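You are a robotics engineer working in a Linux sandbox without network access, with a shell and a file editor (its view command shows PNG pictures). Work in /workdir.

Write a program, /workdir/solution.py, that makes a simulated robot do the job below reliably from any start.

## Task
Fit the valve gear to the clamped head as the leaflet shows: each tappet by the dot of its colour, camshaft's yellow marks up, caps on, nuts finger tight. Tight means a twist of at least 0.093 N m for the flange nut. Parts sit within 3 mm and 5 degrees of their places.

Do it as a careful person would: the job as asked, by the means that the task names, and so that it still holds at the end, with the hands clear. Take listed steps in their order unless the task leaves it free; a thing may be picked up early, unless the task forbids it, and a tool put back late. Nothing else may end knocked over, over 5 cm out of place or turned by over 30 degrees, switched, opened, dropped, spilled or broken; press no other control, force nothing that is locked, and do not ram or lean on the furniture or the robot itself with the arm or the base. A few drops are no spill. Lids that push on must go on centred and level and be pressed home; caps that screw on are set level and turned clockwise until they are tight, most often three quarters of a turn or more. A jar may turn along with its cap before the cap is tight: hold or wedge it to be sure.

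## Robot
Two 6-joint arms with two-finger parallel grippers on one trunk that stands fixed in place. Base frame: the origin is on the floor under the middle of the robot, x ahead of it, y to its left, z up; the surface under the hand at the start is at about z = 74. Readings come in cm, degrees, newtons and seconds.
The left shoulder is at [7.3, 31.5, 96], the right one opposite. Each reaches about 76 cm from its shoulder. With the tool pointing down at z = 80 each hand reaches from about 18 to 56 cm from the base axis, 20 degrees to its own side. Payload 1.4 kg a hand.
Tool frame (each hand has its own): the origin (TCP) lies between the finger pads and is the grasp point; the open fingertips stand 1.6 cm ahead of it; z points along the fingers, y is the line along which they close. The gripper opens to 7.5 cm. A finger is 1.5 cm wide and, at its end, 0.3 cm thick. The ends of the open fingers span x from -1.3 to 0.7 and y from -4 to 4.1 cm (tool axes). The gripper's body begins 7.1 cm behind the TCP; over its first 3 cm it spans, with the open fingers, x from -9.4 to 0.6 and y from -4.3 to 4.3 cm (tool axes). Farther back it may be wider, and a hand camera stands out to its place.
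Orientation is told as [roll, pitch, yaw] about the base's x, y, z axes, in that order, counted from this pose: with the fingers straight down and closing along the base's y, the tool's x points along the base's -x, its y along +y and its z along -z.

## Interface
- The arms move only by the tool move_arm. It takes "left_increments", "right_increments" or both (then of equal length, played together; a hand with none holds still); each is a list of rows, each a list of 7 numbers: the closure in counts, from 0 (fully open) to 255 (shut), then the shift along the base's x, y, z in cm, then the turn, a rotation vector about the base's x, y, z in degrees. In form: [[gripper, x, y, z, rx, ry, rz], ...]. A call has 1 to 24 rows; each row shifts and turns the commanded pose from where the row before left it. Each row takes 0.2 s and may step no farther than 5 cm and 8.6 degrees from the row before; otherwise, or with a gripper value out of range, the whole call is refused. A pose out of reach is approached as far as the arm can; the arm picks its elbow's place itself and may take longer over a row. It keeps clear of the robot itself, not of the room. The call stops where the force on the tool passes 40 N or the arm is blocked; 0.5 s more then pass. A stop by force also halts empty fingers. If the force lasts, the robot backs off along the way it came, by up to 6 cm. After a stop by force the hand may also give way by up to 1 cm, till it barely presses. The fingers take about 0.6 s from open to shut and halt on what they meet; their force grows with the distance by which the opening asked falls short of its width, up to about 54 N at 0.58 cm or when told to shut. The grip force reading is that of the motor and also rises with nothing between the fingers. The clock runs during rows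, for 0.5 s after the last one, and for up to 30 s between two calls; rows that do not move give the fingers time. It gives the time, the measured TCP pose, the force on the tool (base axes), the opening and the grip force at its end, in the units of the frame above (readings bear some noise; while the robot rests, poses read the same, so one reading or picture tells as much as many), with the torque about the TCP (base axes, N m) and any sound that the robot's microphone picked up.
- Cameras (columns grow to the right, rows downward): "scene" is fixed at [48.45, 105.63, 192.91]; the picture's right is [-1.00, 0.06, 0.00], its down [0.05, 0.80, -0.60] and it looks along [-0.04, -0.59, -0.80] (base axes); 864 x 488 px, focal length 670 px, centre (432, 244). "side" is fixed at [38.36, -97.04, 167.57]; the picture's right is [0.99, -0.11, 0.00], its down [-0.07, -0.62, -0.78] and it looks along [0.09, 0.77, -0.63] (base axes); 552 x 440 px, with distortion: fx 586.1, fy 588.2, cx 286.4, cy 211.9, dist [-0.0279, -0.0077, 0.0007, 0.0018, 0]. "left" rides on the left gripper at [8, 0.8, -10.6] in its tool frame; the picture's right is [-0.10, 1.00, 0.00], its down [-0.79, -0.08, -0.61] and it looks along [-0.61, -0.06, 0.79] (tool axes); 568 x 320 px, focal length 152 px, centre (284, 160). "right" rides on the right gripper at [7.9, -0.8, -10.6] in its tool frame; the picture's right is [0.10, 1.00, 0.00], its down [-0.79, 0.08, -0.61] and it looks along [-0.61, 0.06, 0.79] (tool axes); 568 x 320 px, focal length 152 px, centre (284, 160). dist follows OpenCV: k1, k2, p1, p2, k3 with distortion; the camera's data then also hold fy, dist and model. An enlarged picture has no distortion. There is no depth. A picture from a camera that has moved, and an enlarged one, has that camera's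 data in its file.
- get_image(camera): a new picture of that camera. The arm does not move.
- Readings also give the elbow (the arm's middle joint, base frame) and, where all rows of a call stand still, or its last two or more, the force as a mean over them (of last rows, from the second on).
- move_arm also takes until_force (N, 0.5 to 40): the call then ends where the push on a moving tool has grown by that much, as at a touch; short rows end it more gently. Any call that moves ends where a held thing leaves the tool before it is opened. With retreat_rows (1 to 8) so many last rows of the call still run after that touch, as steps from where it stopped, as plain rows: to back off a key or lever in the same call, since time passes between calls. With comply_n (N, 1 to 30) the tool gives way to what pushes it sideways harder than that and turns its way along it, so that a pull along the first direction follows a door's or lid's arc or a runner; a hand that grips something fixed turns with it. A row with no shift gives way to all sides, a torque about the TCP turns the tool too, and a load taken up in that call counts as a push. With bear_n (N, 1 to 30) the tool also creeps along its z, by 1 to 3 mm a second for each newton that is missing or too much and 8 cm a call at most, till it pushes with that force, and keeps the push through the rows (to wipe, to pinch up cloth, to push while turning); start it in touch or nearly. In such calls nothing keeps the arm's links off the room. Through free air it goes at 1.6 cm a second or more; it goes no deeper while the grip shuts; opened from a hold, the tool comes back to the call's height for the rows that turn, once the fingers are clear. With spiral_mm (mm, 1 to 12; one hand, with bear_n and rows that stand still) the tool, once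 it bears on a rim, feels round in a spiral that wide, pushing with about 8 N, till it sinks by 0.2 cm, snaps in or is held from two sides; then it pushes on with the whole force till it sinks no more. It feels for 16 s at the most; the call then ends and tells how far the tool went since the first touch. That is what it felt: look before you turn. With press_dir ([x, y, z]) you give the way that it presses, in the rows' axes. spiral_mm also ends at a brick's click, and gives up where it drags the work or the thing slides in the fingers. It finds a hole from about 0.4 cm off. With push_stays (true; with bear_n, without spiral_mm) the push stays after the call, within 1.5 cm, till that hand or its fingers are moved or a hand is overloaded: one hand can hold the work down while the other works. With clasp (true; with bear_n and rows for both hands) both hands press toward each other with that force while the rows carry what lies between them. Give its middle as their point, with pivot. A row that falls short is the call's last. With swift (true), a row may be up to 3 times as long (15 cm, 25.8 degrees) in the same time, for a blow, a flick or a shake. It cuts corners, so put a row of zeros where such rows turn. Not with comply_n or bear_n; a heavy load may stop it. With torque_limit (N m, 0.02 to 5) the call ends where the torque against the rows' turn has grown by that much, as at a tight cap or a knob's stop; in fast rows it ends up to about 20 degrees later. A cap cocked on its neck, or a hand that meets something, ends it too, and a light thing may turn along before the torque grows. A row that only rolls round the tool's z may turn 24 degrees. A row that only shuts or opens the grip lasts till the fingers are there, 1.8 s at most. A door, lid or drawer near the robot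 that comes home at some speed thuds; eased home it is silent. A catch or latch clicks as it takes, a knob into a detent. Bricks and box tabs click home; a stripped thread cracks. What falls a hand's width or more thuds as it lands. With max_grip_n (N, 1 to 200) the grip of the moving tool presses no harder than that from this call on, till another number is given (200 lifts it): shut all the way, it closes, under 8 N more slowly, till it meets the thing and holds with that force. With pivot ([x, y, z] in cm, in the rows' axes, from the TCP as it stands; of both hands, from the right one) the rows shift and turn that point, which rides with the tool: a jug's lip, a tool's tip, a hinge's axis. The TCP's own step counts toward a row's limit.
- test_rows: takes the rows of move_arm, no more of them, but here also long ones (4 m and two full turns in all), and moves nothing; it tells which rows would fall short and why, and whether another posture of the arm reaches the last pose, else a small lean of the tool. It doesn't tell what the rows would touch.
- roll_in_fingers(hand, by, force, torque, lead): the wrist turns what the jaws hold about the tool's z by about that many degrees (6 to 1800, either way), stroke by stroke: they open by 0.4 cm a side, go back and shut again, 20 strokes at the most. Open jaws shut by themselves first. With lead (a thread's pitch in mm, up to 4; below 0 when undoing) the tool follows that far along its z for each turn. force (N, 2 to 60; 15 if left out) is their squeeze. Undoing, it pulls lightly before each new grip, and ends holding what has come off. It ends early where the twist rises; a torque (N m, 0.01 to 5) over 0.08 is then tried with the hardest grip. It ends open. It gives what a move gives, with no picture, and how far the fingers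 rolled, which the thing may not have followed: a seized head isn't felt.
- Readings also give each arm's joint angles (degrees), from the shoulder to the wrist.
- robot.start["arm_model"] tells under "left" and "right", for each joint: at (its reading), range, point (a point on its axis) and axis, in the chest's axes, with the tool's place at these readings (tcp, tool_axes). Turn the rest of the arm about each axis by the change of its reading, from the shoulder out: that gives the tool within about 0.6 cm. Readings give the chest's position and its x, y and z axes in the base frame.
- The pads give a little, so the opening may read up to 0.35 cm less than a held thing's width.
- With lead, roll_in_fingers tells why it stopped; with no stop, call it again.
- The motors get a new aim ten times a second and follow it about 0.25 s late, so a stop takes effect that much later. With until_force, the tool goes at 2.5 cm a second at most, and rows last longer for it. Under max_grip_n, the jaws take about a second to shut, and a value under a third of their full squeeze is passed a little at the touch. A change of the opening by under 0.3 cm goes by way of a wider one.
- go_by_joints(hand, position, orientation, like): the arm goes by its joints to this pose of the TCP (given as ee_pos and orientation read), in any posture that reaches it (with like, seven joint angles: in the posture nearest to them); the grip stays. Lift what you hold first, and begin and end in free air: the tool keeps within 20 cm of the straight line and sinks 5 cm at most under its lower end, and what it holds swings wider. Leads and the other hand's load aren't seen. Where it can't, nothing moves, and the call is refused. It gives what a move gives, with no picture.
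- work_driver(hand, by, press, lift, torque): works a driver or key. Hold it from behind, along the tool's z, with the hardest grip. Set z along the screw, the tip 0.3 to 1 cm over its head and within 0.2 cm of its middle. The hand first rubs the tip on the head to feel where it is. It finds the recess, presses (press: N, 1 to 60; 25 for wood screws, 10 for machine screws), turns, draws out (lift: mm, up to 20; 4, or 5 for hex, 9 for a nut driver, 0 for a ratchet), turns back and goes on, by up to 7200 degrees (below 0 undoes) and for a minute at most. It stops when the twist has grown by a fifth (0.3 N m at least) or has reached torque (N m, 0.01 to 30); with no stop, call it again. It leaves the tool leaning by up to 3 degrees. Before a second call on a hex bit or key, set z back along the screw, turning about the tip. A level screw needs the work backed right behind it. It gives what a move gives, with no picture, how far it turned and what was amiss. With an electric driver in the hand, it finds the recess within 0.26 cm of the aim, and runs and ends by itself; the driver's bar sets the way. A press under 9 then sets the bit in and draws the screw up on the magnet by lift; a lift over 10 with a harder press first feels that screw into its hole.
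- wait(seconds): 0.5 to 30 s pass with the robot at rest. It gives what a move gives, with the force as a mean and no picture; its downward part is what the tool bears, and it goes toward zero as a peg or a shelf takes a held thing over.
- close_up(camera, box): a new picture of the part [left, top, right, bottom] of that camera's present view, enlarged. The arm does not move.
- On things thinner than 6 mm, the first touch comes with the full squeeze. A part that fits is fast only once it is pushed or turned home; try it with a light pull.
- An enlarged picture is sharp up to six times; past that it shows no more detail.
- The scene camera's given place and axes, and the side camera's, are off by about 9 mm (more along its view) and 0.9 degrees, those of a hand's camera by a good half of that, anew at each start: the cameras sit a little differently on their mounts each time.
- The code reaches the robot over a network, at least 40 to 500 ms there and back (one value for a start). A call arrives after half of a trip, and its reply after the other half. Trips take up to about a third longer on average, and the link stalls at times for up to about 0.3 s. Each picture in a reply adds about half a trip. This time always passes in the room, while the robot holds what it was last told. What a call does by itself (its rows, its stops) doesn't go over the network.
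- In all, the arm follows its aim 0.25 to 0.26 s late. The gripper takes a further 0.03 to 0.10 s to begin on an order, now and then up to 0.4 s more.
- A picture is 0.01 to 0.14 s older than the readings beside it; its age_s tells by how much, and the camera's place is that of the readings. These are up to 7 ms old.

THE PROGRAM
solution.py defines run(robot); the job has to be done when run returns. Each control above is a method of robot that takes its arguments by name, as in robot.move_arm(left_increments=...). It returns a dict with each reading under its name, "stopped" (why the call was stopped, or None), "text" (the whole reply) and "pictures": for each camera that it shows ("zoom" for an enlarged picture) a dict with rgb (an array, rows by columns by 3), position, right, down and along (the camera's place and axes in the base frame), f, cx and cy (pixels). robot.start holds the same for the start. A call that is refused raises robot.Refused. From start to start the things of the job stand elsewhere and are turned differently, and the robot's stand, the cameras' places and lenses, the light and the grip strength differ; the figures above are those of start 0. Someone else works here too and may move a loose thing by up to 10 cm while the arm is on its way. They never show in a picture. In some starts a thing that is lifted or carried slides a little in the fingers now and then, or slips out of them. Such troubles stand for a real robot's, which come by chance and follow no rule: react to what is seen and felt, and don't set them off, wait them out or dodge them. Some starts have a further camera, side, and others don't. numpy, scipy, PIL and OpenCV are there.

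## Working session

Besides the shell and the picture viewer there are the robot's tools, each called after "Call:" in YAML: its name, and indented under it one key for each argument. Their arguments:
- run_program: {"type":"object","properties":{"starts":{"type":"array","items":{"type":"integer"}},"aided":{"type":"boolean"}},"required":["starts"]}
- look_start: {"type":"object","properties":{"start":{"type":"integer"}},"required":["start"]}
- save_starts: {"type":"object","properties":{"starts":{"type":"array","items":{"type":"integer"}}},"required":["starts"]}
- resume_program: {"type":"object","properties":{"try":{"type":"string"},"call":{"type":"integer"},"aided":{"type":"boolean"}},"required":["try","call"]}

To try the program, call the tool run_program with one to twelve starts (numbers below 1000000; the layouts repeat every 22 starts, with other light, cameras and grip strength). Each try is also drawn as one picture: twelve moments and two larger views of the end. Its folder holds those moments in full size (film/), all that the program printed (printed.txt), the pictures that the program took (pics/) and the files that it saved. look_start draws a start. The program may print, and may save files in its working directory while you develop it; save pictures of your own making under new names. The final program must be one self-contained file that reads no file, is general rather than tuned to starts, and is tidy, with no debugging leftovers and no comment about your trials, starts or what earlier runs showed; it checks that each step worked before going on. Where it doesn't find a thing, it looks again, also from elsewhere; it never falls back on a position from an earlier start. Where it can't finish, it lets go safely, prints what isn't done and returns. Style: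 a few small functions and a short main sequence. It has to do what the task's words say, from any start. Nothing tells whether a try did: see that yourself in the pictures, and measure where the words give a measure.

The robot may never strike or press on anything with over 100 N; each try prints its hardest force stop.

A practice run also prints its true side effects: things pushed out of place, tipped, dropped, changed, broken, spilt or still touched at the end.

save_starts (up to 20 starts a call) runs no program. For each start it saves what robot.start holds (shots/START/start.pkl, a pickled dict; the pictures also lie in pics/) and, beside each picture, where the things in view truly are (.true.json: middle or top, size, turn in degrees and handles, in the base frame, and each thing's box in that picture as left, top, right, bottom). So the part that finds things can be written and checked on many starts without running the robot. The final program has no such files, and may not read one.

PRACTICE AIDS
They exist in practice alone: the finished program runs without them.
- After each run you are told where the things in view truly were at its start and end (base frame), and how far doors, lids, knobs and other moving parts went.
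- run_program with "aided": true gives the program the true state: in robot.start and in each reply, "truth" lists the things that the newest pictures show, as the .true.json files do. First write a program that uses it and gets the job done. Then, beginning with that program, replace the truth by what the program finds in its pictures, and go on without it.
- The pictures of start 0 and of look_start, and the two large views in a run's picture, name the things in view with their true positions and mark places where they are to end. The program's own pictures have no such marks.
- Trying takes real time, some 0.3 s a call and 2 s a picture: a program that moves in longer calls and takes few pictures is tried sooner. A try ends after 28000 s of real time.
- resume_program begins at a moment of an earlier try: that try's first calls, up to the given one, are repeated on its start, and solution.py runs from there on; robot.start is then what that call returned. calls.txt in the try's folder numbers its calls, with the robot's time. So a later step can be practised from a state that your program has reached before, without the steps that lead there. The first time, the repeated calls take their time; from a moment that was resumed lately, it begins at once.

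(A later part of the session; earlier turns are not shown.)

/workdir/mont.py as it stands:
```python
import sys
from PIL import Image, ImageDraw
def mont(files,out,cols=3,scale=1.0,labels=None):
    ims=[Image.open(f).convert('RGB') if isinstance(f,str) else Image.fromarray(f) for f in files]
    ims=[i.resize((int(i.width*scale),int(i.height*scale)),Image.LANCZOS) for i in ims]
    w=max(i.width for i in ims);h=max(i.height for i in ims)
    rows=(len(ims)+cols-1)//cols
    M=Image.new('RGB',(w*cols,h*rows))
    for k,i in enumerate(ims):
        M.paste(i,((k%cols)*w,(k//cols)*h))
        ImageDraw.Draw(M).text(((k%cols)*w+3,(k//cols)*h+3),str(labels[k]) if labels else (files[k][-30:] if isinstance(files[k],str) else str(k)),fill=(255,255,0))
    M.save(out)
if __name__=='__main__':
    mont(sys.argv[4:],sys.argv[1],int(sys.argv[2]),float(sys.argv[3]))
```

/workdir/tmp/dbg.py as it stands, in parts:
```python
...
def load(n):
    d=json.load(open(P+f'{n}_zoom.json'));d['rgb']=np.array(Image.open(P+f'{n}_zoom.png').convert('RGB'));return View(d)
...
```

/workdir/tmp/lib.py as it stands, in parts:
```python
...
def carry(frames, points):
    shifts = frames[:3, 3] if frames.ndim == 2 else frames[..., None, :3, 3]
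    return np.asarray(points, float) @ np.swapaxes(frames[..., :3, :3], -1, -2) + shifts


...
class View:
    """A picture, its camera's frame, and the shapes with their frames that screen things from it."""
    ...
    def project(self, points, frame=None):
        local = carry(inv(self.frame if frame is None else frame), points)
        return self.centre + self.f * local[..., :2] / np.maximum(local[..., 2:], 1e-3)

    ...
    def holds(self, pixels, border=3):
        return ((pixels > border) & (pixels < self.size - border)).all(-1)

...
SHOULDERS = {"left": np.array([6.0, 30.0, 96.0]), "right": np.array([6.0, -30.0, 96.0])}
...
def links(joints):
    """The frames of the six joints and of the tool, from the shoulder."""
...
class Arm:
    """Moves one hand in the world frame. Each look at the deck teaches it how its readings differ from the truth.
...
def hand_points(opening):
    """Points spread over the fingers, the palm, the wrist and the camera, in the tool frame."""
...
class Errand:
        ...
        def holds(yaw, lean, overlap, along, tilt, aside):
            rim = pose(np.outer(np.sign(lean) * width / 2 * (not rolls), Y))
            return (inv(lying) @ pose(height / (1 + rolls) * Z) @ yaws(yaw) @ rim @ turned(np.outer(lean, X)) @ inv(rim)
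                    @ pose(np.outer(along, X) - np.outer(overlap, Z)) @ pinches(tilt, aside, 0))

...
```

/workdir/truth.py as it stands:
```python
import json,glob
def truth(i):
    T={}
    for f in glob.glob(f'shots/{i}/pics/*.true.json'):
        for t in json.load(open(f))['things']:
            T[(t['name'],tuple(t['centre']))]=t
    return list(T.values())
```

```bash
cd /workdir; cat trace_job.py mk.py x2.py dev.py ed.py; cat plan_test.py pt.sh
```

```text
"""Development only: runs the job with a log and annotated pictures."""
import sys,time,os,pickle,traceback,importlib.util,shutil
sys.path.insert(0,'/workdir')
import numpy as np,cv2
np.set_printoptions(precision=2,suppress=True,linewidth=220)
RAW=[0]
class Proxy:
    def __init__(s,robot,log): s._r=robot;s.n=0;s.start=robot.start;s.Refused=robot.Refused;s.last=robot.start;s.log=log
    def __getattr__(s,k):
        if k.startswith('_'): raise AttributeError(k)
        f=getattr(s._r,k)
        def g(**kw):
            s.n+=1
            try: r=f(**kw)
            except s.Refused as e: s.log('!!REFUSED',k,e);raise
            if 'time' in r:
                s.last=r
                said=[l for l in r['text'].split('\n') if ':' not in l[:24] and 'joints allow' not in l or 'sound' in l or 'heard' in l]
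                if said or r.get('stopped'): s.log('!!',r.get('stopped'),said)
            return r
        return g
def traced(robot,L,main=None,pictures=True):
    out=open('log.txt','w',buffering=1);t0=time.time();fits=[];os.makedirs('keep',exist_ok=True)
    def log(*a): print('%d %.0fs'%(R.n,R.last['time']),*a,file=out)
    R=Proxy(robot,log);L.log=log;L.RAW=RAW;L.print=lambda *a:(log('##',*a),print(R.n,*a))
    S=L.step_of;inv=np.linalg.inv
    f0=L.fit_shape
    def fit_shape(sights,guess,*a,**k):
        F,m=f0(sights,guess,*a,**k);fits.append((sights[0],guess,F,m));del fits[:-4];return F,m
    L.fit_shape=fit_shape
    def snap(tag,fit,raw=False):
        (v,shape),g,F,m=fit
        im=(255*(v.rgb/255)**.7).astype(np.uint8)
        for u in v.project(L.edges_seen(v,shape,F)[0]): cv2.circle(im,tuple(((u-.5)*16).astype(int).tolist()),14,(255,0,0),-1,16,4)
        if pictures: cv2.imwrite(f'keep/{R.n:04d}_{tag}.jpg',im[...,::-1],[1,80])
        if raw or m<.6 or RAW[0] and tag=='measure': pickle.dump(dict(rgb=v.rgb.astype(np.uint8),f=v.f,centre=v.centre,frame=v.frame,guess=g,fit=F,screens=[(names.get(id(s),'hand'),fr) for s,fr in v.screens],shape=names.get(id(shape))),open(f'keep/{R.n:04d}_{tag}.pkl','wb'))
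    names={id(getattr(L,n)):n for n in('TAPPET','CAP','NUT','CAMSHAFT','HEAD','REST','LEAFLET_STAND','TRUNK','PEDESTAL','CAPPED')}
    def wrap(owner,name,after,before=None):
        f=getattr(owner,name)
        def g(*a,**k):
            fits.clear();c=before(*a,**k) if before else None;r='RAISED'
            try: r=f(*a,**k);return r
            finally:
                try: after(r,c,*a,**k)
                except Exception: log('trace error',traceback.format_exc()[-300:])
        setattr(owner,name,g)
    def show(tag):
        if fits: snap(tag,max(fits,key=lambda f:f[3]))
        return ' '.join('%.2f'%f[3] for f in fits)
    wrap(L,'measure',lambda r,c,b,a,p,reach:log('  measure',r,S(inv(c)@p.frame),show('measure')),lambda b,a,p,reach:p.frame)
    B=L.pose(L.BITE)
    wrap(L,'refit',lambda r,c,b,a:log('  refit',r or '',S(inv(B)@a.held@inv(c)@B),show('refit'),'open',[m.opening for m in a.team]),lambda b,a:a.held.copy())
    wrap(L,'take_bearings',lambda r,c,b,a,s:log('  bearings',('landmark '+show('landmark')) if fits else 'deck' if len(a.sights)>c[1] else 'NONE',(a.tool-c[0])[:3,3]),lambda b,a,s:(a.tool,len(a.sights)))
    wrap(L,'look_at_fit',lambda r,c,b,a,s,p:log('  seen',S(inv(s.frame)@fits[-1][2]),show('seen')))
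    wrap(L,'press_home',lambda r,c,b,a,s,p:log('  felt',r if isinstance(r,str) else round(r,2)))
    wrap(L,'height_over',lambda r,c,a,f:log('  sunk',*[(S(inv(f)@m.tool@m.held),'F',m.force) for m in a.team]))
    wrap(L.Arm,'glide',lambda r,c,a,T,*x:log('  glide',r or '',R.n-c,(a.tool-T)[:3,3]),lambda *a:R.n)
    wrap(L,'pick',lambda r,c,b,p,G,firm:log('  picked',r if isinstance(r,str) else '',[a.opening for a in G]),lambda b,p,G,firm:[log(' PICK',a.side,p.kind.name,'lie',p.lie,S(p.frame),'firm' if firm else 'loose','lean %.0f'%L.angle_between((p.frame@g)[:3,2],-L.Z),a.joints_at(p.frame@g).round()) for a,g in G.items()])
    wrap(L,'put_down',lambda r,c,b,a,f:log('  put',r or ''),lambda b,a,f:log(' PUT',S(f)))
    wrap(L,'fit',lambda r,c,b,a,s,arc,f:log('  fitted',r or ''),lambda b,a,s,arc,f:log(' FIT',arc,a.joints_at(f@inv(a.held)).round()))
    wrap(L,'let_go',lambda *a:None,lambda a,o:log('  let go at',S(a.tool@a.held),a.opening,R.last[a.side+'_wrist_torque']))
    wrap(L,'fill',lambda r,c,b,s:log('DONE' if r is True else 'FAILED',s.name,'real %.0f cpu %.0f'%(time.time()-t0,time.process_time())),lambda b,s:log('SEAT',s.name))
    wrap(L.Bench,'set_up',lambda r,c,b:log('set up',b.head,S(b.leaflet),r if isinstance(r,str) else [k.name[0] for k in r]))
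    wrap(L.Bench,'survey',lambda r,c,b,k:R.n>c and log('survey',[(p.kind.name[:3],*p.frame[:2,3].round(1).tolist()) for p in b.parts if not p.fitted],'missing',[k.name for k in b.missing()]),lambda b,k:R.n)
    try: (main or L.run)(R)
    finally: log('end real %.0f cpu %.0f'%(time.time()-t0,time.process_time()))
"""Development: writes solution.py as the sources plus the tracing wrapper. `mk.py final` leaves the wrapper out."""
import sys,dev
src=dev.load()
if sys.argv[1:]!=['final']:
    extra=open(sys.argv[1]).read() if sys.argv[1:] else 'main=None\n'
    src+='''

_job=run
'''+extra+'''
class _Globals:
    def __getattr__(s,k): return _job if k=='run' else globals()[k]
    def __setattr__(s,k,v): globals()[k]=v
def run(robot):
    import sys;sys.path.insert(0,'/workdir')
    import trace_job
    trace_job.traced(robot,_Globals(),main)
'''
open('solution.py','w').write(src)
def keep_views(bench,part,tag):
    import pickle
    area=block((-15,15),(-14,14),(0,2))+np.r_[part.frame[:2,3].round(-1),0]
    def save(v,name):
        pickle.dump(dict(rgb=v.rgb.astype(np.uint8),f=v.f,centre=v.centre,frame=v.frame,kind=part.kind.name,part=part.frame,head=bench.head,leaflet=bench.leaflet,
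            others=[(p.kind.name,p.frame) for p in bench.parts if p is not part],hand=[(a.opening,a.tool) for a in bench.arms]),open(f'keep/view_{bench.robot.n:04d}_{tag}_{name}.pkl','wb'))
    for a in bench.arms: bench.park(a)
    for name in bench.lenses: save(bench.fixed_view(name,area),name)
    arm=min(bench.arms,key=lambda a:norm(a.stand[:3,3]-part.frame[:3,3]))
    if bench.go_and_see(arm,area.mean(0),0,27): save(arm.look(area),'hand')
def topple(bench,seat,part,goal,yaw=0):
    kind=part.kind;lying=yaws([yaw])[0]@kind.lies[part.lie]
    along, facing, tilt, aside, depth = combinations((-2.6, 2.6) if kind is CAPS else [0], (0, 180), spread(55, 5),(-0.5, -0.1, 0.3), (0.3, 0.6, 0.9)).T
    holds = inv(lying) @ pose(carry(lying, np.outer(along, X) + 0.55 * kind.height * Z) * (1, 0, 1)) @ yaws(facing) @ pinches(tilt, aside, depth)
    angles = np.array([a for a in np.r_[-90:-65:5, 90:65:-5] if kind.stance(turned(a * Y) @ lying)[0] == goal])
    ends = stood(turned(np.outer(angles, Y)) @ lying, kind.shape)
    extras = ((90 - np.abs(angles)) * carry(ends, kind.shape.points)[..., 2].max(1) ** 2 / 140)[:,None]**2+ 0.5 / depth + 4 * (aside + 0.1) ** 2
    for tools in (lying @ holds, ends[:, None] @ holds):
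        extras = extras + (angle_between(tools[..., :3, 2], -Z) / 50) ** 4 + 0.3 / np.maximum(room_around(carry(tools, hand_points(kind.span)), []), 1e-3)
    ok=extras.min(0)<extras.min()+6;holds=holds[ok];extras=extras[:,ok]
    e=Errand(bench,seat,0);e.parts=[part];e.around=bench.things(part);ways=kind.ways(part.lie);choices=[]
    for arm in bench.arms:
        picks = e.at_place(arm, part.frame, ways[:, None] @ holds, e.around)
        for end, hold in zip(*np.unravel_index(np.argsort(extras + picks.min(0), axis=None)[:6], extras.shape)):
            way, tipped = ways[picks[:, hold].argmin()], inv(kind.settled(ends[end])) @ ends[end]
            cost, frame = e.best_place(arm, goal, tipped @ holds[hold], DECK - 1)
            choices.append((cost+extras[end, hold]+picks[:, hold].min(), {arm: way @ holds[hold]}, frame @ tipped @ inv(way)))
    c,g,F=min(choices,key=lambda c:c[0]);log('TOPPLE',goal,c)
    if c<BARRED: put_down(bench,pick(bench,part,g,False),F)
    else: raise Mishap('cannot topple')
def main(robot):
    bench=Bench(robot);seats=seats_in_order(bench.set_up())
    bench.survey(BLACK)
    for xy,seat in (((12,12),seats[0]),((10,16),seats[0]),((26,27),seats[0]),((-2.7,-23.9),seats[-1])):
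        for k in range(5):
            near=[p for p in bench.loose(seat.kind) if norm(p.frame[:2,3]-xy)<(2.5 if k else 0.7)]
            if not near: break
            log('HARD',xy,k)
            try:
                e=Errand(bench,seat,min(k,4));e.parts=near[:1];e.around=bench.things(near[0])
                next_step(bench,seat,e);break
            except Mishap as m:
                print('hard',m)
                with suppress(Mishap): recover(bench,seat);bench.survey(seat.kind)
    if bench.head[0]>51: fill(bench,seats[8])
    RAW[0]=1
    for kind in [[BLACK,NUTS],[CAPS],[SILVER,NUTS],[CAPS]][np.random.randint(4)]:
        seat=[s for s in seats if s.kind is kind][0]
        part=min(bench.loose(kind),key=lambda p:norm(np.abs(p.frame[:2,3])-(10,33))+9*(p.frame[0,3]>3))
        try:
            for goal,yaw in [(1,0),(2,0),(1,0)]+[(3,90),(1,0)]*(kind is CAPS)+[(0,0)]:
                if goal>part.lie: topple(bench,seat,part,goal,yaw)
                else:
                    e=Errand(bench,seat,0);e.parts=[part];e.around=bench.things(part);next_step(bench,seat,e)
                keep_views(bench,part,kind.name[:3]+str(part.lie))
        except Mishap as m:
            print('tumble',m)
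            with suppress(Mishap): recover(bench,seat)
            keep_views(bench,part,kind.name[:3]+'X')
    for a in bench.arms: bench.park(a)
import glob
def load(*parts):
    src=''.join(open(f).read() for f in sorted(glob.glob('/workdir/src/*.py')) if not parts or f.split('/')[-1][0] in parts)
    open('/workdir/tmp/lib.py','w').write(src)
    return src
def sub(f,a,b):
    f='/workdir/src/'+f;s=open(f).read();assert s.count(a)==1,(f,a,s.count(a));open(f,'w').write(s.replace(a,b))
def between(f,a,b,new):
    f='/workdir/src/'+f;s=open(f).read();assert s.count(a)==1,(f,a,s.count(a));i=s.index(a);j=s.index(b,i) if b else len(s);open(f,'w').write(s[:i]+new+s[j:])
"""Development: plans whole jobs on the true layouts, with routes, without a robot."""
from layouts import *
import tmp.lib as lib,time,sys
KN={'black tappet':BLACK,'silver tappet':SILVER,'camshaft':SHAFT,'camshaft cap':CAPS,'flange nut':NUTS}
def seats():
    dots=[SILVER,BLACK,BLACK,SILVER]*2
    S=[Seat(k,(0,y,6.4)) for k in(BLACK,SILVER) for y,d in zip(BORES,dots) if d is k]+[Seat(SHAFT,(0,0,BEARING))]
    return S+[Seat(CAPS,(0,y,BEARING)) for y in(0,19.5,-19.5)]+[Seat(NUTS,(x,y,13)) for y in(0,19.5,-19.5) for x in(2.7,-2.7)]
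def jump(b,a,T,out):
    P=hand_points(round(a.opening,1))
    if a.part: P=np.vstack([P,carry(a.held,a.part.kind.shape.points[::7])])
    r=route_to(a,T,P,b.things(a.part))
    if r is None: out.append('NOROUTE')
    a.joints=a.joints_at(T)
for i in map(int,sys.argv[1:]):
    r,H,L,P=layout(i);b=Bench(r);b.head=H;b.leaflet=L
    for a in b.arms: a.stand=pose(-H)@a.stand;a.joints=a.joints_at(pose(-H)@PARKED[a.side])
    b.parts=[Part(KN[n],F) for n,F in P]
    if i==4: b.parts[[p.kind for p in b.parts].index(SHAFT)].frame@=turned(180*Y)
    t0=time.process_time();out=[]
    for s in seats():
        if not b.loose(s.kind):
            if s.kind is not NUTS: out.append('none');continue
            b.parts.append(Part(NUTS,pose([-8,-33,0])))
        out.append('|'+s.kind.name[:3])
        for hop in range(5):
            e=Errand(b,s,0)
            try: p,g,firm,_=e.first_grip();(a,rel),*_=g.items()
            except Mishap: out.append('FAIL'+str([q.frame[:2,3].round() for q in b.loose(s.kind)]));b.parts.remove(b.loose(s.kind)[0]);break
            if len(g)>1: out.append('BOTH');p.frame=s.frame;p.fitted=True;break
            a.opening=s.kind.span;jump(b,a,backed(p.frame@rel,3.8),out);a.joints=a.joints_at(p.frame@rel)
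            a.part,a.held,a.opening=p,inv(rel),s.kind.width
            w=e.way_to_seat(a) if firm else None
            out.append(a.side[0].upper()+('' if firm else '~%d/%.2f'%(90-angle_between((p.frame@rel)[:3,1],Z),room_around(carry(p.frame@rel,hand_points(s.kind.span)),b.things()))))
            if w:
                jump(b,a,raised(w[1],s.kind.mouth+3)@rel,out);p.frame=s.frame;p.fitted=True;a.part=None
                if w[0]: out.append(str(w[0]))
                break
            try: F=e.best_stopover(a)
            except Mishap: out.append('NOSPOT');a.part=None;b.parts.remove(p);break
            jump(b,a,raised(F,3)@rel,out);p.frame=F;a.part=None;out.append('(%d,%d,%d)'%tuple(F[:3,3].round())+(str(turn_of(F).round()) if s.kind is SHAFT else ''))
    print(i,H[:2],' '.join(out),'%.0fs'%(time.process_time()-t0),flush=True)
python3 -c "import dev;dev.load()"
(python3 plan_test.py 0 1 2 3 4 5 6 7 8 9 10 > tmp/p1.txt & python3 plan_test.py 11 12 13 14 15 16 17 18 19 20 21 > tmp/p2.txt; wait); cat tmp/p1.txt tmp/p2.txt | sed 's/|bla/|b/g;s/|sil/|s/g;s/|nut/|n/g;s/|cap/|c/g;s/array//g'
```

```bash
cd /workdir; for s in 29 40 6 37; do echo "=== $s"; awk '/TOPPLE/{f=1} f' runs/032_start$s/log.txt | cut -c1-190 | head -60; done
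```

```text
=== 29
178 266s TOPPLE 1 10.319751637065135
178 266s  PICK left silver tappet lie 0 [-21.28  32.32   0.    -0.    -0.   116.43] loose lean 35 [-12.  39. 127.  28.  33.  68.]
183 279s   measure True [ 0.05  0.1  -0.08 -0.   -0.   -0.  ] 0.87
185 281s   measure True [ 0.13 -0.04 -0.05 -0.    0.    0.  ] 0.82
189 287s   glide  4 [ 0.01 -0.    0.06]
191 291s   picked  [2.98]
191 291s  PUT [-20.   -30.55   1.51 -52.48  74.95  89.32]
204 315s   glide  11 [-0.02  0.04  0.03]
206 318s   let go at [-19.9  -30.57   1.59 -52.63  75.11  89.06] 2.98 [-0.07, -0.03, 0.05]
209 323s   put 
215 335s TOPPLE 2 10.255068741874123
215 335s  PICK right silver tappet lie 1 [-19.85 -30.4    1.55 -69.28  69.28  69.28] loose lean 35 [-14.  38. 128.  26.  31.  73.]
218 343s   measure RAISED [0. 0. 0. 0. 0. 0.] 0.39
218 343s   picked RAISED [4.5]
218 343s ## tumble it wasn't where it had been seen
224 354s TOPPLE 1 10.300921335272282
224 354s  PICK right nut lie 0 [-11.11 -35.16  -0.     0.     0.   126.03] loose lean 30 [-20.  40. 119.  19.  27.  95.]
227 361s   measure RAISED [-0. -0. -0. -0. -0. -0.] 0.04
227 361s   picked RAISED [2.73]
227 361s ## tumble it wasn't where it had been seen
234 376s end real 280 cpu 34
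=== 40
85 109s TOPPLE 1 10.204111509612863
85 109s  PICK left silver tappet lie 0 [-16.34  27.46   0.     0.     0.   135.55] loose lean 35 [-16.  44. 114.  30. -36. -84.]
88 135s   measure True [-0.42  0.12 -0.14  0.   -0.   -0.  ] 0.90
90 137s   measure True [-0.04  0.14 -0.04  0.   -0.   -0.  ] 0.87
94 144s   glide  4 [ 0.1  -0.06  0.06]
96 147s   picked  [2.97]
96 147s  PUT [-11.    35.45   1.51 -79.13 -13.95 -16.63]
102 160s   glide  4 [-0.09 -0.03  0.02]
104 164s   let go at [-11.08  35.53   1.32 -78.62 -13.84 -16.72] 2.97 [-0.04, -0.04, -0.01]
107 168s   put 
113 178s TOPPLE 2 10.191044784438526
113 178s  PICK right silver tappet lie 1 [-11.07  35.77   1.55 -69.28  69.28  69.28] loose lean 45 [ 51.  56.  82.   4.  28. -32.]
118 195s   measure RAISED [0. 0. 0. 0. 0. 0.] 0.41
118 195s   picked RAISED [4.45]
118 195s ## tumble it wasn't where it had been seen
126 209s TOPPLE 1 10.393003320251461
126 209s  PICK right nut lie 0 [-11.22 -36.08  -0.    -0.     0.   126.26] loose lean 30 [-56.  65.  68.  64.  26.  52.]
130 220s   measure True [-0.43 -0.51  0.1  -0.   -0.   -0.37] 0.72
132 222s   measure True [-0.   -0.21  0.14  0.   -0.   -0.43] 0.78
139 233s   glide  7 [-0.02  0.05  0.13]
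141 236s   picked  [1.54]
141 236s  PUT [-10.13 -36.5    0.79  74.22 -19.89 -77.6 ]
147 249s   glide  4 [-0.11  0.02  0.03]
149 252s   let go at [-10.36 -36.4    0.55  73.87 -19.65 -78.19] 1.54 [0.01, 0.03, 0.01]
152 257s   put 
158 265s TOPPLE 2 12.309642423211809
158 265s  PICK right nut lie 1 [ -10.61  -36.62    0.92  118.69   31.8  -103.17] loose lean 20 [-29.  60.  73.  58. -16. -59.]
161 271s   measure True [-0.11 -0.29  0.66 -4.35  0.   -0.61] 0.69
163 274s   measure True [-0.07  0.09  0.11 -0.54 -0.   -0.08] 0.73
170 284s   glide  7 [ 0.03 -0.    0.1 ]
172 287s   picked  [1.54]
172 287s  PUT [-10.72  37.     1.46 179.01  -0.   -18.82]
176 302s   glide RAISED 1 [0.31 0.19 2.79]
176 302s   put RAISED
176 302s ## tumble something was in the hand's way
186 326s end real 283 cpu 45
=== 6
126 184s TOPPLE 1 10.25714475498454
126 184s  PICK right silver tappet lie 0 [-13.96  25.94   0.    -0.    -0.    64.64] loose lean 45 [59. 74. 46. 17. -3.  2.]
129 191s   measure True [ 0.49  0.24  0.1   0.   -0.   -0.  ] 0.70
131 193s   measure True [ 0.02  0.    0.02  0.   -0.   -0.  ] 0.70
140 207s   glide  9 [-0.07  0.02 -0.06]
142 211s   picked  [2.97]
142 211s  PUT [-19.22 -35.66   1.51  82.93  38.67 -89.32]
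149 230s   glide  4 [0.05 0.01 0.07]
151 234s   let go at [-19.34 -35.84   1.14  81.67  38.3  -89.46] 2.97 [0.04, -0.02, -0.01]
154 238s   put 
160 248s TOPPLE 2 10.20959649477324
160 248s  PICK right silver tappet lie 1 [-19.41 -36.03   1.55  90.73  52.38 -90.73] loose lean 35 [  8.  50. 104.  53. -28. -48.]
163 258s   measure RAISED [ 0.  0.  0.  0.  0. -0.] 0.43
163 258s   picked RAISED [4.46]
163 258s ## tumble it wasn't where it had been seen
170 270s TOPPLE 1 10.34179315805644
170 270s  PICK right nut lie 0 [-12.47 -36.51   0.    -0.     0.    39.94] loose lean 30 [-26.  59.  80.  62.  23.  49.]
173 276s   measure True [-0.25 -0.22 -0.02  0.    0.   -1.05] 0.74
175 278s   measure True [ 0.03 -0.01  0.03  0.    0.   -0.5 ] 0.82
178 283s   glide  3 [ 0.05 -0.02  0.04]
180 286s   picked  [1.19]
180 286s  PUT [ -19.5   -36.13    0.79   51.62   89.41 -147.45]
184 296s   glide RAISED 2 [1.28 0.3  2.37]
184 296s   put RAISED
184 296s ## tumble something was in the hand's way
190 308s !! None ['heard: thud']
192 312s end real 236 cpu 22
=== 37
218 319s TOPPLE 1 11.281071262960342
218 319s  PICK right cap lie 0 [   2.53  -41.85   -0.     -0.     -0.   -148.45] loose lean 40 [-17.  44. 103.   3.  28. -41.]
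221 326s   measure True [-0.13  0.14 -0.01  0.   -0.   -0.44] 0.73
223 327s   measure True [-0.22 -0.17 -0.    0.    0.    0.3 ] 0.74
230 338s   glide  7 [-0.    0.06 -0.02]
232 341s   picked  [1.73]
232 341s  PUT [-20.   -28.     3.8   69.28 -69.28  69.28]
239 354s   glide  4 [ 0.2  -0.07  0.07]
241 357s   let go at [-20.03 -27.98   3.72  69.21 -69.34  69.5 ] 1.73 [-0.03, 0.01, 0.03]
244 361s   put 
250 371s TOPPLE 2 9.83841288509118
250 371s  PICK left cap lie 1 [-20.03 -27.96   3.8   69.28  69.28 -69.28] loose lean 45 [-58.  57.  67.  14. -23.  23.]
255 384s   measure True [-0.11 -0.28  0.5  -0.76 -0.   -0.  ] 0.69
257 386s   measure True [-0.12  0.02 -0.06 -0.5  -0.   -0.  ] 0.56
267 400s   glide  10 [-0.07 -0.02 -0.03]
269 403s   picked  [1.74]
269 403s  PUT [ -10.83   36.7     2.63 -151.13   87.25   13.22]
276 421s   glide  5 [ 0.08  0.02 -0.07]
278 424s   let go at [ -11.     36.78    2.36 -150.97   87.24   14.22] 1.74 [-0.03, -0.02, -0.02]
281 429s   put 
287 438s  PICK left cap lie 2 [ -11.2    37.03    2.   -155.88   90.      0.  ] loose lean 35 [ 43.  50. 101.  37. -36. -74.]
290 444s   measure True [ 0.14  0.05 -0.11  0.    0.    0.09] 0.83
292 446s   measure True [ 0.17  0.02 -0.02  0.   -0.    0.29] 0.81
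295 451s   glide  3 [-0.01  0.07  0.07]
297 454s   picked  [1.73]
297 454s  PUT [-20.5  -28.13   3.8   46.72  80.93 -46.72]
306 476s   glide  6 [-0.06  0.19 -0.08]
308 478s   let go at [-20.5  -28.21   4.04  46.57  80.69 -46.86] 1.73 [0.06, 0.02, -0.01]
311 483s   put 
318 495s TOPPLE 3 11.47533890463415
318 495s  PICK right cap lie 1 [-20.51 -28.33   3.8   46.72  80.93 -46.72] loose lean 35 [18. 54. 82. 77. -8. -9.]
321 500s   measure True [ 0.02  0.22  0.03 -0.36  0.   -0.  ] 0.86
323 502s   measure True [-0.    0.01 -0.02 -0.24  0.   -0.  ] 0.87
324 504s !! None ['the right forearm leant on something, up to 8 N']
325 506s !! None ['the right forearm leant on something, up to 12 N']
326 507s !! None ['the right forearm leant on something, up to 14 N']
327 509s !! None ['the right forearm leant on something, up to 17 N']
328 510s !! None ['the right forearm leant on something, up to 21 N']
329 512s !! None ['the right forearm leant on something, up to 23 N']
330 514s !! None ['the right forearm leant on something, up to 23 N']
331 515s !! None ['the right forearm leant on something, up to 25 N']
332 517s !! stopped in row 5 (right hand): the arm was blocked (forearm on something outside); the commanded pose is now the measured one ['the right forearm leant on something, up to 28 N',
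332 517s   glide RAISED 9 [1.84 0.44 0.78]
332 517s   picked RAISED [3.24]
332 517s ## tumble something was in the hand's way
340 531s end real 397 cpu 62
```

```bash
cd /workdir; grep -n -A32 "SEAT camshaft" runs/032_start0/log.txt | cut -c1-220; ls runs/032_start*/keep/view_* | wc -l;  ls runs/032_start*/keep/view_*hand.pkl
```

```text
3:69 70s SEAT camshaft at x = 0, y = 0
4-69 70s  PICK left camshaft lie 0 [-17.    -0.06   3.91   0.16  -0.74  -0.01] firm lean 10 [-30.  24. 120.  27.  -5.  62.]
5-73 82s   measure True [ 0.    0.    0.08 -0.09 -1.   -0.05] 0.85
6-75 84s   measure True [ 0.    0.02 -0.01  0.33  2.32  0.17] 0.86
7-82 94s   glide  7 [-0.04 -0.   -0.05]
8-84 97s   picked  [2.37]
9-84 97s  FIT 0 [-20.  52.  54.  66.  -6.  72.]
10-86 101s   bearings deck [-0.24 -0.12 -0.37]
11-87 101s   refit  [ 0.01  0.01 -0.05 -0.35 -0.04 -0.25] 0.78 0.78 open [2.37]
12-90 106s   glide  3 [-0.02 -0.04 -0.02]
13-91 106s   bearings deck [ 0.03  0.22 -0.04]
14-92 106s   refit  [-0.   -0.    0.    0.63 -0.08 -0.  ] 0.77 0.76 open [2.37]
15-100 117s   glide  8 [-0.02  0.07  0.04]
16-102 122s   sunk (array([ 0.05, -0.06,  1.31, -0.03, -0.3 ,  0.14]), 'F', array([  3. ,   0.3, -11.6]))
17-105 125s   bearings deck [-0.02 -0.18  0.07]
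18-106 125s   refit  [ 0.    0.   -0.   -0.18 -0.05  0.08] 0.81 0.81 open [2.37]
19-108 128s   glide  2 [-0.01  0.05 -0.02]
20-110 132s   sunk (array([ 0.03, -0.14,  0.87,  0.  ,  0.  , -0.04]), 'F', array([  4. ,  -1.8, -10.7]))
21-110 132s   let go at [ 0.03 -0.14 11.87  0.    0.   -0.04] 2.37 [-0.01, -0.06, 0.0]
22-116 140s   bearings deck [-0.09  0.11  0.19]
23-119 145s   glide  3 [-0.   -0.06  0.04]
24-123 152s   felt -0.13
25-124 152s   bearings deck [-0.04  0.04  0.06]
26-125 152s   seen [-0.   -0.04  0.01  0.41  1.07 -0.1 ] 0.80
27-125 152s   fitted 
28-125 152s DONE camshaft at x = 0, y = 0 real 134 cpu 13
29-125 152s TOPPLE 1 2018.1600653199337
30-125 152s ## tumble cannot topple
31-133 169s end real 143 cpu 14
153
runs/032_start0/keep/view_0132_capX_hand.pkl
runs/032_start10/keep/view_0158_capX_hand.pkl
runs/032_start14/keep/view_0138_bla1_hand.pkl
runs/032_start14/keep/view_0144_blaX_hand.pkl
runs/032_start14/keep/view_0173_nut1_hand.pkl
runs/032_start14/keep/view_0204_nut2_hand.pkl
runs/032_start14/keep/view_0230_nut1_hand.pkl
runs/032_start14/keep/view_0258_nut0_hand.pkl
runs/032_start15/keep/view_0224_bla1_hand.pkl
runs/032_start15/keep/view_0254_bla2_hand.pkl
runs/032_start15/keep/view_0281_bla1_hand.pkl
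runs/032_start15/keep/view_0311_bla0_hand.pkl
runs/032_start15/keep/view_0346_nut1_hand.pkl
runs/032_start15/keep/view_0377_nut2_hand.pkl
runs/032_start15/keep/view_0406_nut1_hand.pkl
runs/032_start15/keep/view_0436_nut0_hand.pkl
runs/032_start18/keep/view_0114_cap1_hand.pkl
runs/032_start18/keep/view_0141_cap2_hand.pkl
runs/032_start18/keep/view_0170_cap1_hand.pkl
runs/032_start18/keep/view_0201_cap3_hand.pkl
runs/032_start18/keep/view_0234_cap1_hand.pkl
runs/032_start18/keep/view_0262_cap0_hand.pkl
runs/032_start21/keep/view_0183_sil1_hand.pkl
runs/032_start21/keep/view_0193_silX_hand.pkl
runs/032_start21/keep/view_0220_nut1_hand.pkl
runs/032_start21/keep/view_0226_nutX_hand.pkl
runs/032_start29/keep/view_0215_sil1_hand.pkl
runs/032_start29/keep/view_0224_silX_hand.pkl
runs/032_start29/keep/view_0233_nutX_hand.pkl
runs/032_start37/keep/view_0250_cap1_hand.pkl
runs/032_start37/keep/view_0287_cap2_hand.pkl
runs/032_start37/keep/view_0318_cap1_hand.pkl
runs/032_start37/keep/view_0339_capX_hand.pkl
runs/032_start4/keep/view_0261_cap1_hand.pkl
runs/032_start4/keep/view_0293_cap2_hand.pkl
runs/032_start4/keep/view_0328_cap1_hand.pkl
runs/032_start4/keep/view_0360_cap3_hand.pkl
runs/032_start4/keep/view_0395_cap1_hand.pkl
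runs/032_start4/keep/view_0424_cap0_hand.pkl
runs/032_start40/keep/view_0113_sil1_hand.pkl
runs/032_start40/keep/view_0126_silX_hand.pkl
runs/032_start40/keep/view_0158_nut1_hand.pkl
runs/032_start40/keep/view_0185_nutX_hand.pkl
runs/032_start6/keep/view_0160_sil1_hand.pkl
runs/032_start6/keep/view_0170_silX_hand.pkl
runs/032_start6/keep/view_0191_nutX_hand.pkl
runs/032_start7/keep/view_0218_cap1_hand.pkl
runs/032_start7/keep/view_0250_cap2_hand.pkl
runs/032_start7/keep/view_0285_cap1_hand.pkl
runs/032_start7/keep/view_0313_cap3_hand.pkl
runs/032_start7/keep/view_0339_cap1_hand.pkl
runs/032_start7/keep/view_0367_cap0_hand.pkl
```

```bash
cd /workdir; grep -l "leant\|blocked" runs/0[23]*/log.txt; grep -h "leant\|blocked" runs/0[23]*/log.txt | cut -c1-150 | head -30; grep "set up" runs/032_start37/log.txt; ls runs/032_start37 runs/032_start37/film; cat runs/032_start37/calls.txt | sed -n 322,336p | cut -c1-200
```

```text
runs/031_start19/log.txt
runs/031_start6/log.txt
runs/032_start37/log.txt
286 516s !! stopped in row 8 (right hand): the arm was blocked; the commanded pose is now the measured one ['stopped in row 8 (right hand): the arm wa
305 548s !! stopped in row 8 (right hand): the arm was blocked; the commanded pose is now the measured one ['stopped in row 8 (right hand): the arm wa
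340 621s !! stopped in row 9 (left hand): the arm was blocked; the commanded pose is now the measured one ['stopped in row 9 (left hand): the arm was 
324 504s !! None ['the right forearm leant on something, up to 8 N']
325 506s !! None ['the right forearm leant on something, up to 12 N']
326 507s !! None ['the right forearm leant on something, up to 14 N']
327 509s !! None ['the right forearm leant on something, up to 17 N']
328 510s !! None ['the right forearm leant on something, up to 21 N']
329 512s !! None ['the right forearm leant on something, up to 23 N']
330 514s !! None ['the right forearm leant on something, up to 23 N']
331 515s !! None ['the right forearm leant on something, up to 25 N']
332 517s !! stopped in row 5 (right hand): the arm was blocked (forearm on something outside); the commanded pose is now the measured one ['the right 
51 69s set up [53.3  4.  74. ] [20.41  3.24  0.    0.   -0.   18.07] ['s', 'b', 'b', 's', 's', 'b', 'b', 's']
runs/032_start37:
calls.txt
film
film.png
keep
log.txt
pics
printed.txt
solution.py

runs/032_start37/film:
00_0s.png
01_30s.png
02_58s.png
03_76s.png
04_104s.png
05_148s.png
06_188s.png
07_237s.png
08_295s.png
09_346s.png
10_434s.png
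11_531s.png
322 502.2 s move_arm
323 502.2 s close_up
324 503.9 s move_arm
325 505.5 s move_arm
326 507.1 s move_arm
327 508.7 s move_arm
328 510.3 s move_arm
329 511.9 s move_arm
330 513.5 s move_arm
331 514.9 s move_arm
332 516.7 s move_arm
333 518.7 s move_arm
334 522.5 s move_arm
335 522.6 s close_up
336 522.8 s close_up
```

```bash
cd /workdir; python3 -c "
from PIL import Image
import glob
a=Image.open('runs/032_start37/film/10_434s.png');print(a.size)
b=Image.open('start0/pics/000_scene.png').convert('RGB');c=Image.open('start0/pics/000_side.png').convert('RGB')
print(b.size,c.size)
"; ls runs/032_start37/pics | tail -5; ls shots/0 shots/0/pics
```

```text
(640, 400)
(864, 488) (552, 440)
376_zoom.png
377_zoom.json
377_zoom.png
380_zoom.json
380_zoom.png
shots/0:
pics
start.pkl

shots/0/pics:
000_left.json
000_left.png
000_left.true.json
000_right.json
000_right.png
000_right.true.json
000_scene.json
000_scene.png
000_scene.true.json
000_side.json
000_side.png
000_side.true.json
```

View /workdir/runs/032_start37/film.png

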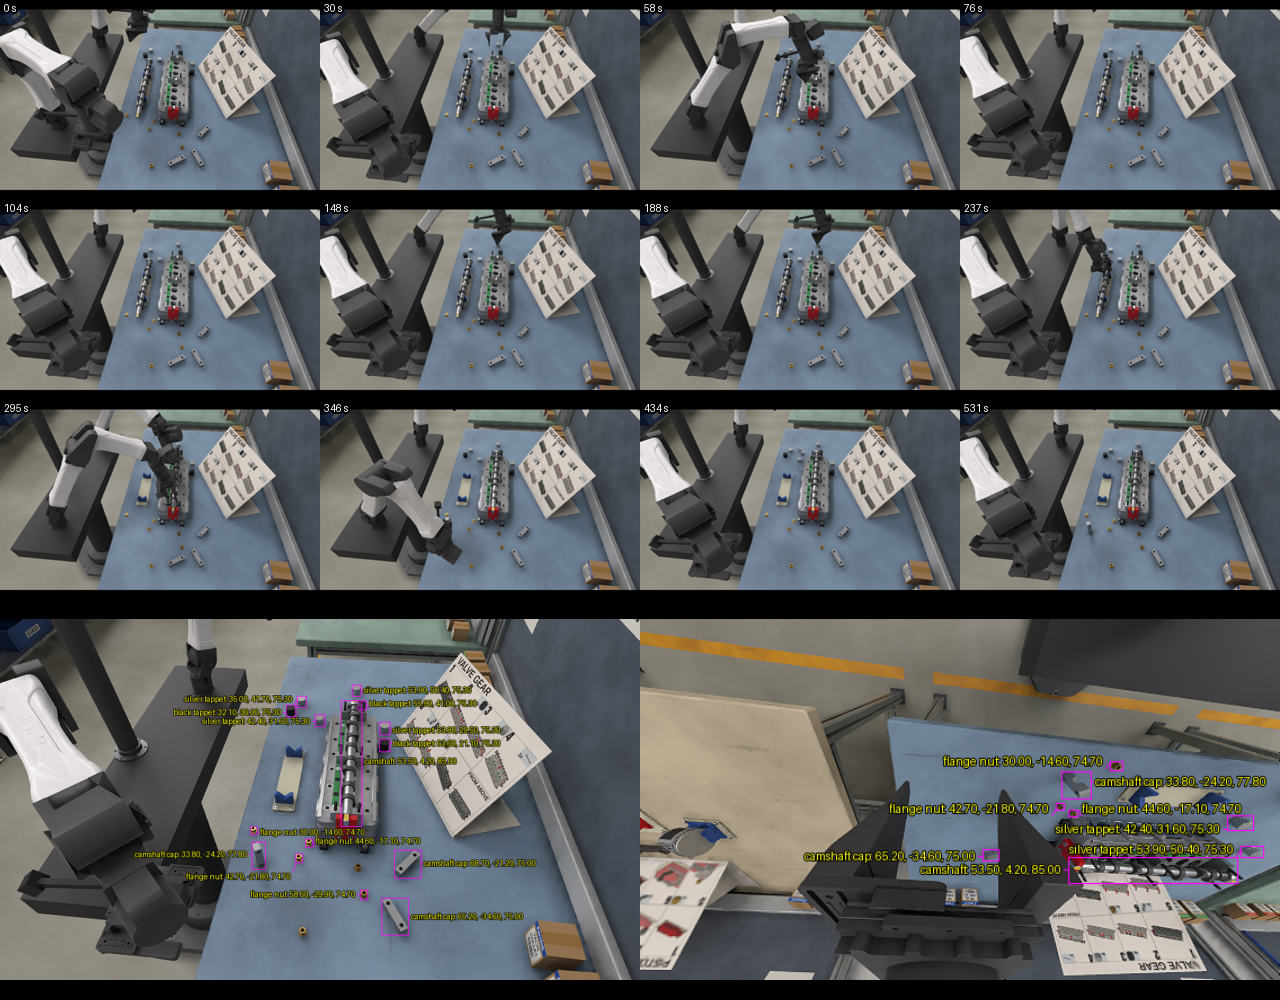

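```bash
cd /workdir; cat layouts.py | head -40; cat > tmp/wrist.py <<'E'
import sys;sys.path.insert(0,'/workdir')
from tmp.lib import *
import pickle
ims=[]
for s,cam in [(0,'side'),(0,'scene'),(1,'scene'),(2,'scene'),(3,'scene'),(5,'scene')]:
    st=pickle.load(open(f'/workdir/shots/{s}/start.pkl','rb'))
    if cam not in st['pictures']: continue
    class R: start=st
    v=View(st['pictures'][cam]);k=3
    for side in SHOULDERS:
        a=Arm(R,side);L=[a.stand@f for f in links(a.joints)]
        c=v.project(L[4][:3,3])
        if not v.holds(c,20): continue
        im=cv2.resize((255*(v.rgb/255)**.55).astype(np.uint8),None,fx=k,fy=k,interpolation=cv2.INTER_CUBIC)
        def dot(p,col,r=3):
            for u in v.project(np.atleast_2d(p)): cv2.circle(im,tuple((u*k).astype(int).tolist()),r,col,-1)
        dot(carry(L[-1],hand_points(7.5)),(255,255,0),2)
        for f in L: dot(f[:3,3],(255,0,0),5)
        for d in range(-10,11,2): dot(carry(L[4],[d,0,0]),(0,255,0) if d>0 else (0,120,255),3)
        x,y=(c*k).astype(int);im=cv2.copyMakeBorder(im,330,330,330,330,0)[y:y+660,x:x+660];ims.append(im)
        print(s,cam,side,a.joints.round())
ims=ims[:4]
while len(ims)<4: ims.append(ims[0]*0)
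cv2.imwrite('/workdir/tmp/o.png',np.vstack([np.hstack(ims[:2]),np.hstack(ims[2:4])])[...,::-1])
E
python3 -c "import dev;dev.load()"; python3 tmp/wrist.py
```

```text
"""Development: the true layouts as world frames."""
from tmp.lib import *
from truth import truth
import pickle,os
np.set_printoptions(precision=2,suppress=True,linewidth=220)
I=np.eye(4)
HEADS={4:(53.5,5),14:(48.5,5),16:(48.5,10)}
class R: pass
def layout(i):
    T=truth(i);c=[t for t in T if t['name']=='camshaft'][0]
    H=np.array([*HEADS.get(i%22,(c['centre'][0]+17,c['centre'][1]+.7)),74.])
    r=R();r.start=pickle.load(open(f'/workdir/shots/{i}/start.pkl','rb'))
    f=f'/workdir/tmp/leaf{i%22}.pkl'
    if not os.path.exists(f):
        V=[View(r.start['pictures'][k]) for k in r.start['pictures'] if k in('scene','side')]
        for v in V: v.frame=pose(-H)@v.frame;place_view(v,4);v.screens=[(HEAD,I)]
        pickle.dump(find_leaflet(V[:1])[0],open(f,'wb'))
    P=[]
    for t in T:
        n=t['name'];p=np.array(t['centre'])-H
        if n=='camshaft': F=pose(p,turn(Z*(t['yaw']+90))@turn(Y*t['tilt']))@pose(.7*Y)
        else: F=pose(p*[1,1,0],turn(Z*(t['yaw']+90*('cap' in n))))
        P.append((n,F))
    return r,H,pickle.load(open(f,'rb')),P
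0 side right [ 0. 27. 93. 60. -0. -0.]
0 scene left [49.  3. 92. 84.  0. 49.]
1 scene right [40.  9. 86. 85. -0. 40.]
2 scene left [-29.  12.  82.  86.  -0. -29.]
2 scene right [28. 11. 83. 85. -0. 28.]
3 scene left [-0.  4. 91. 83. -0.  0.]
5 scene left [-13.  10.  85.  85.  -0. -13.]
5 scene right [44. 19. 74. 88.  0. 44.]
```

View /workdir/tmp/o.png

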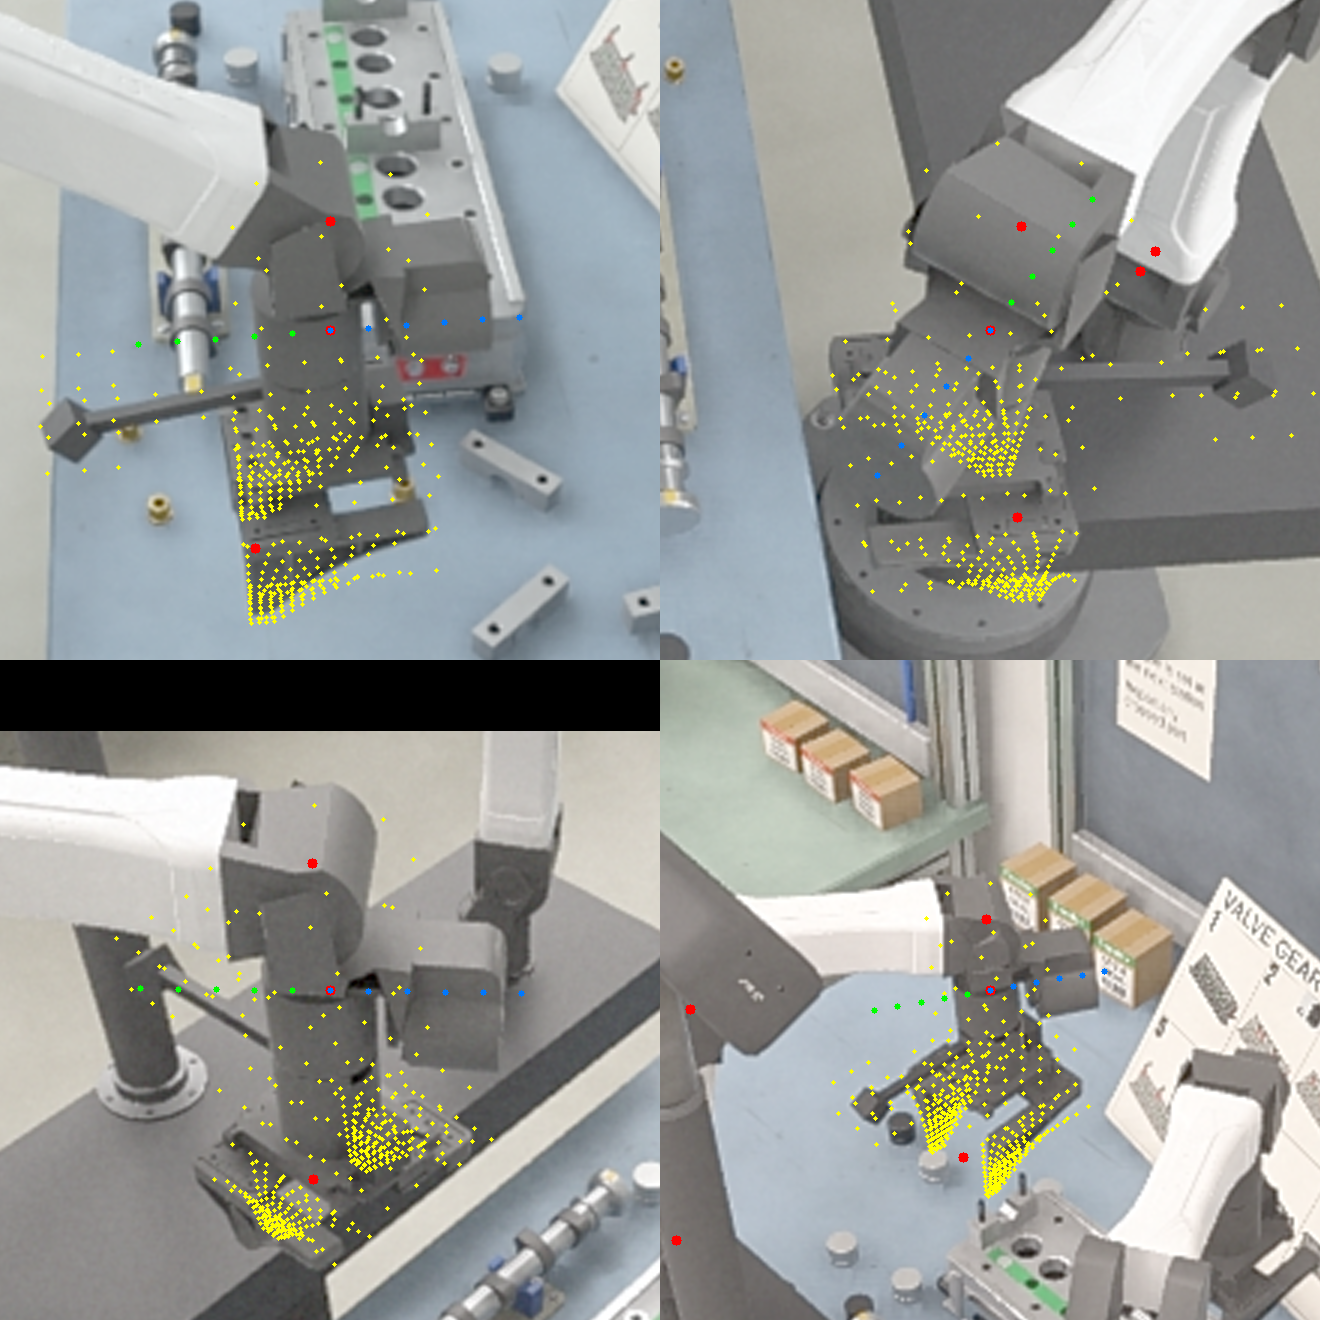

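```bash
cd /workdir; python3 mont.py tmp/o.png 3 0.75 runs/032_start29/keep/0218_measure.jpg runs/032_start40/keep/0118_measure.jpg runs/032_start6/keep/0163_measure.jpg runs/032_start29/keep/0227_measure.jpg runs/032_start40/keep/0161_measure.jpg runs/032_start40/keep/0163_measure.jpg $(ls runs/032_start15/keep/02[2-9]*_measure.jpg | head -6); awk '/TOPPLE/{f=1} f' runs/032_start21/log.txt | cut -c1-170
```

```text
148 215s TOPPLE 1 10.493066009577324
148 215s  PICK left silver tappet lie 0 [ -11.84   38.54    0.      0.      0.   -152.3 ] loose lean 35 [ 51.  60.  81.  49. -35. -74.]
153 231s   measure True [-0.23 -0.41  0.07  0.    0.   -0.  ] 0.77
155 233s   measure True [-0.05  0.01 -0.07 -0.   -0.   -0.  ] 0.79
161 242s   glide  6 [0.06 0.03 0.07]
163 246s   picked  [3.0]
163 246s  PUT [-19.28 -30.24   1.54 -80.22 -29.2   16.18]
171 266s   glide  5 [-0.01  0.08 -0.06]
173 269s   let go at [-19.21 -30.46   1.75 -80.62 -29.41  15.97] 3.0 [-0.02, -0.01, 0.05]
176 274s   put 
183 288s TOPPLE 2 11.600108315222428
183 288s  PICK right silver tappet lie 1 [-19.25 -30.43   1.55 -90.73  52.38  90.73] loose lean 25 [ 10.  40. 113.  37.  24.  66.]
186 295s   measure RAISED [ 0.  0.  0.  0.  0. -0.] 0.48
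186 295s   picked RAISED [4.48]
186 295s ## tumble it wasn't where it had been seen
193 308s TOPPLE 1 10.067024518893053
193 308s  PICK right nut lie 0 [ -9.36 -35.24  -0.    -0.     0.   167.64] loose lean 30 [ 32.  53.  91.  45. -28. -75.]
196 314s   measure True [-0.07  0.04  0.04  0.    0.   -0.98] 0.66
198 316s   measure True [-0.14  0.13  0.07  0.    0.   -0.4 ] 0.75
202 323s   glide  4 [-0.07 -0.04 -0.09]
204 326s   picked  [1.44]
204 326s  PUT [ -2.   -35.99   0.79  23.62 -88.17 125.92]
209 336s   glide  4 [-0.04 -0.11  0.  ]
211 339s   let go at [ -1.89 -35.98   0.77  23.5  -88.19 125.86] 1.48 [0.02, -0.03, -0.03]
214 344s   put 
220 355s TOPPLE 2 1316.8611764663076
220 355s ## tumble cannot topple
227 369s end real 263 cpu 25
```

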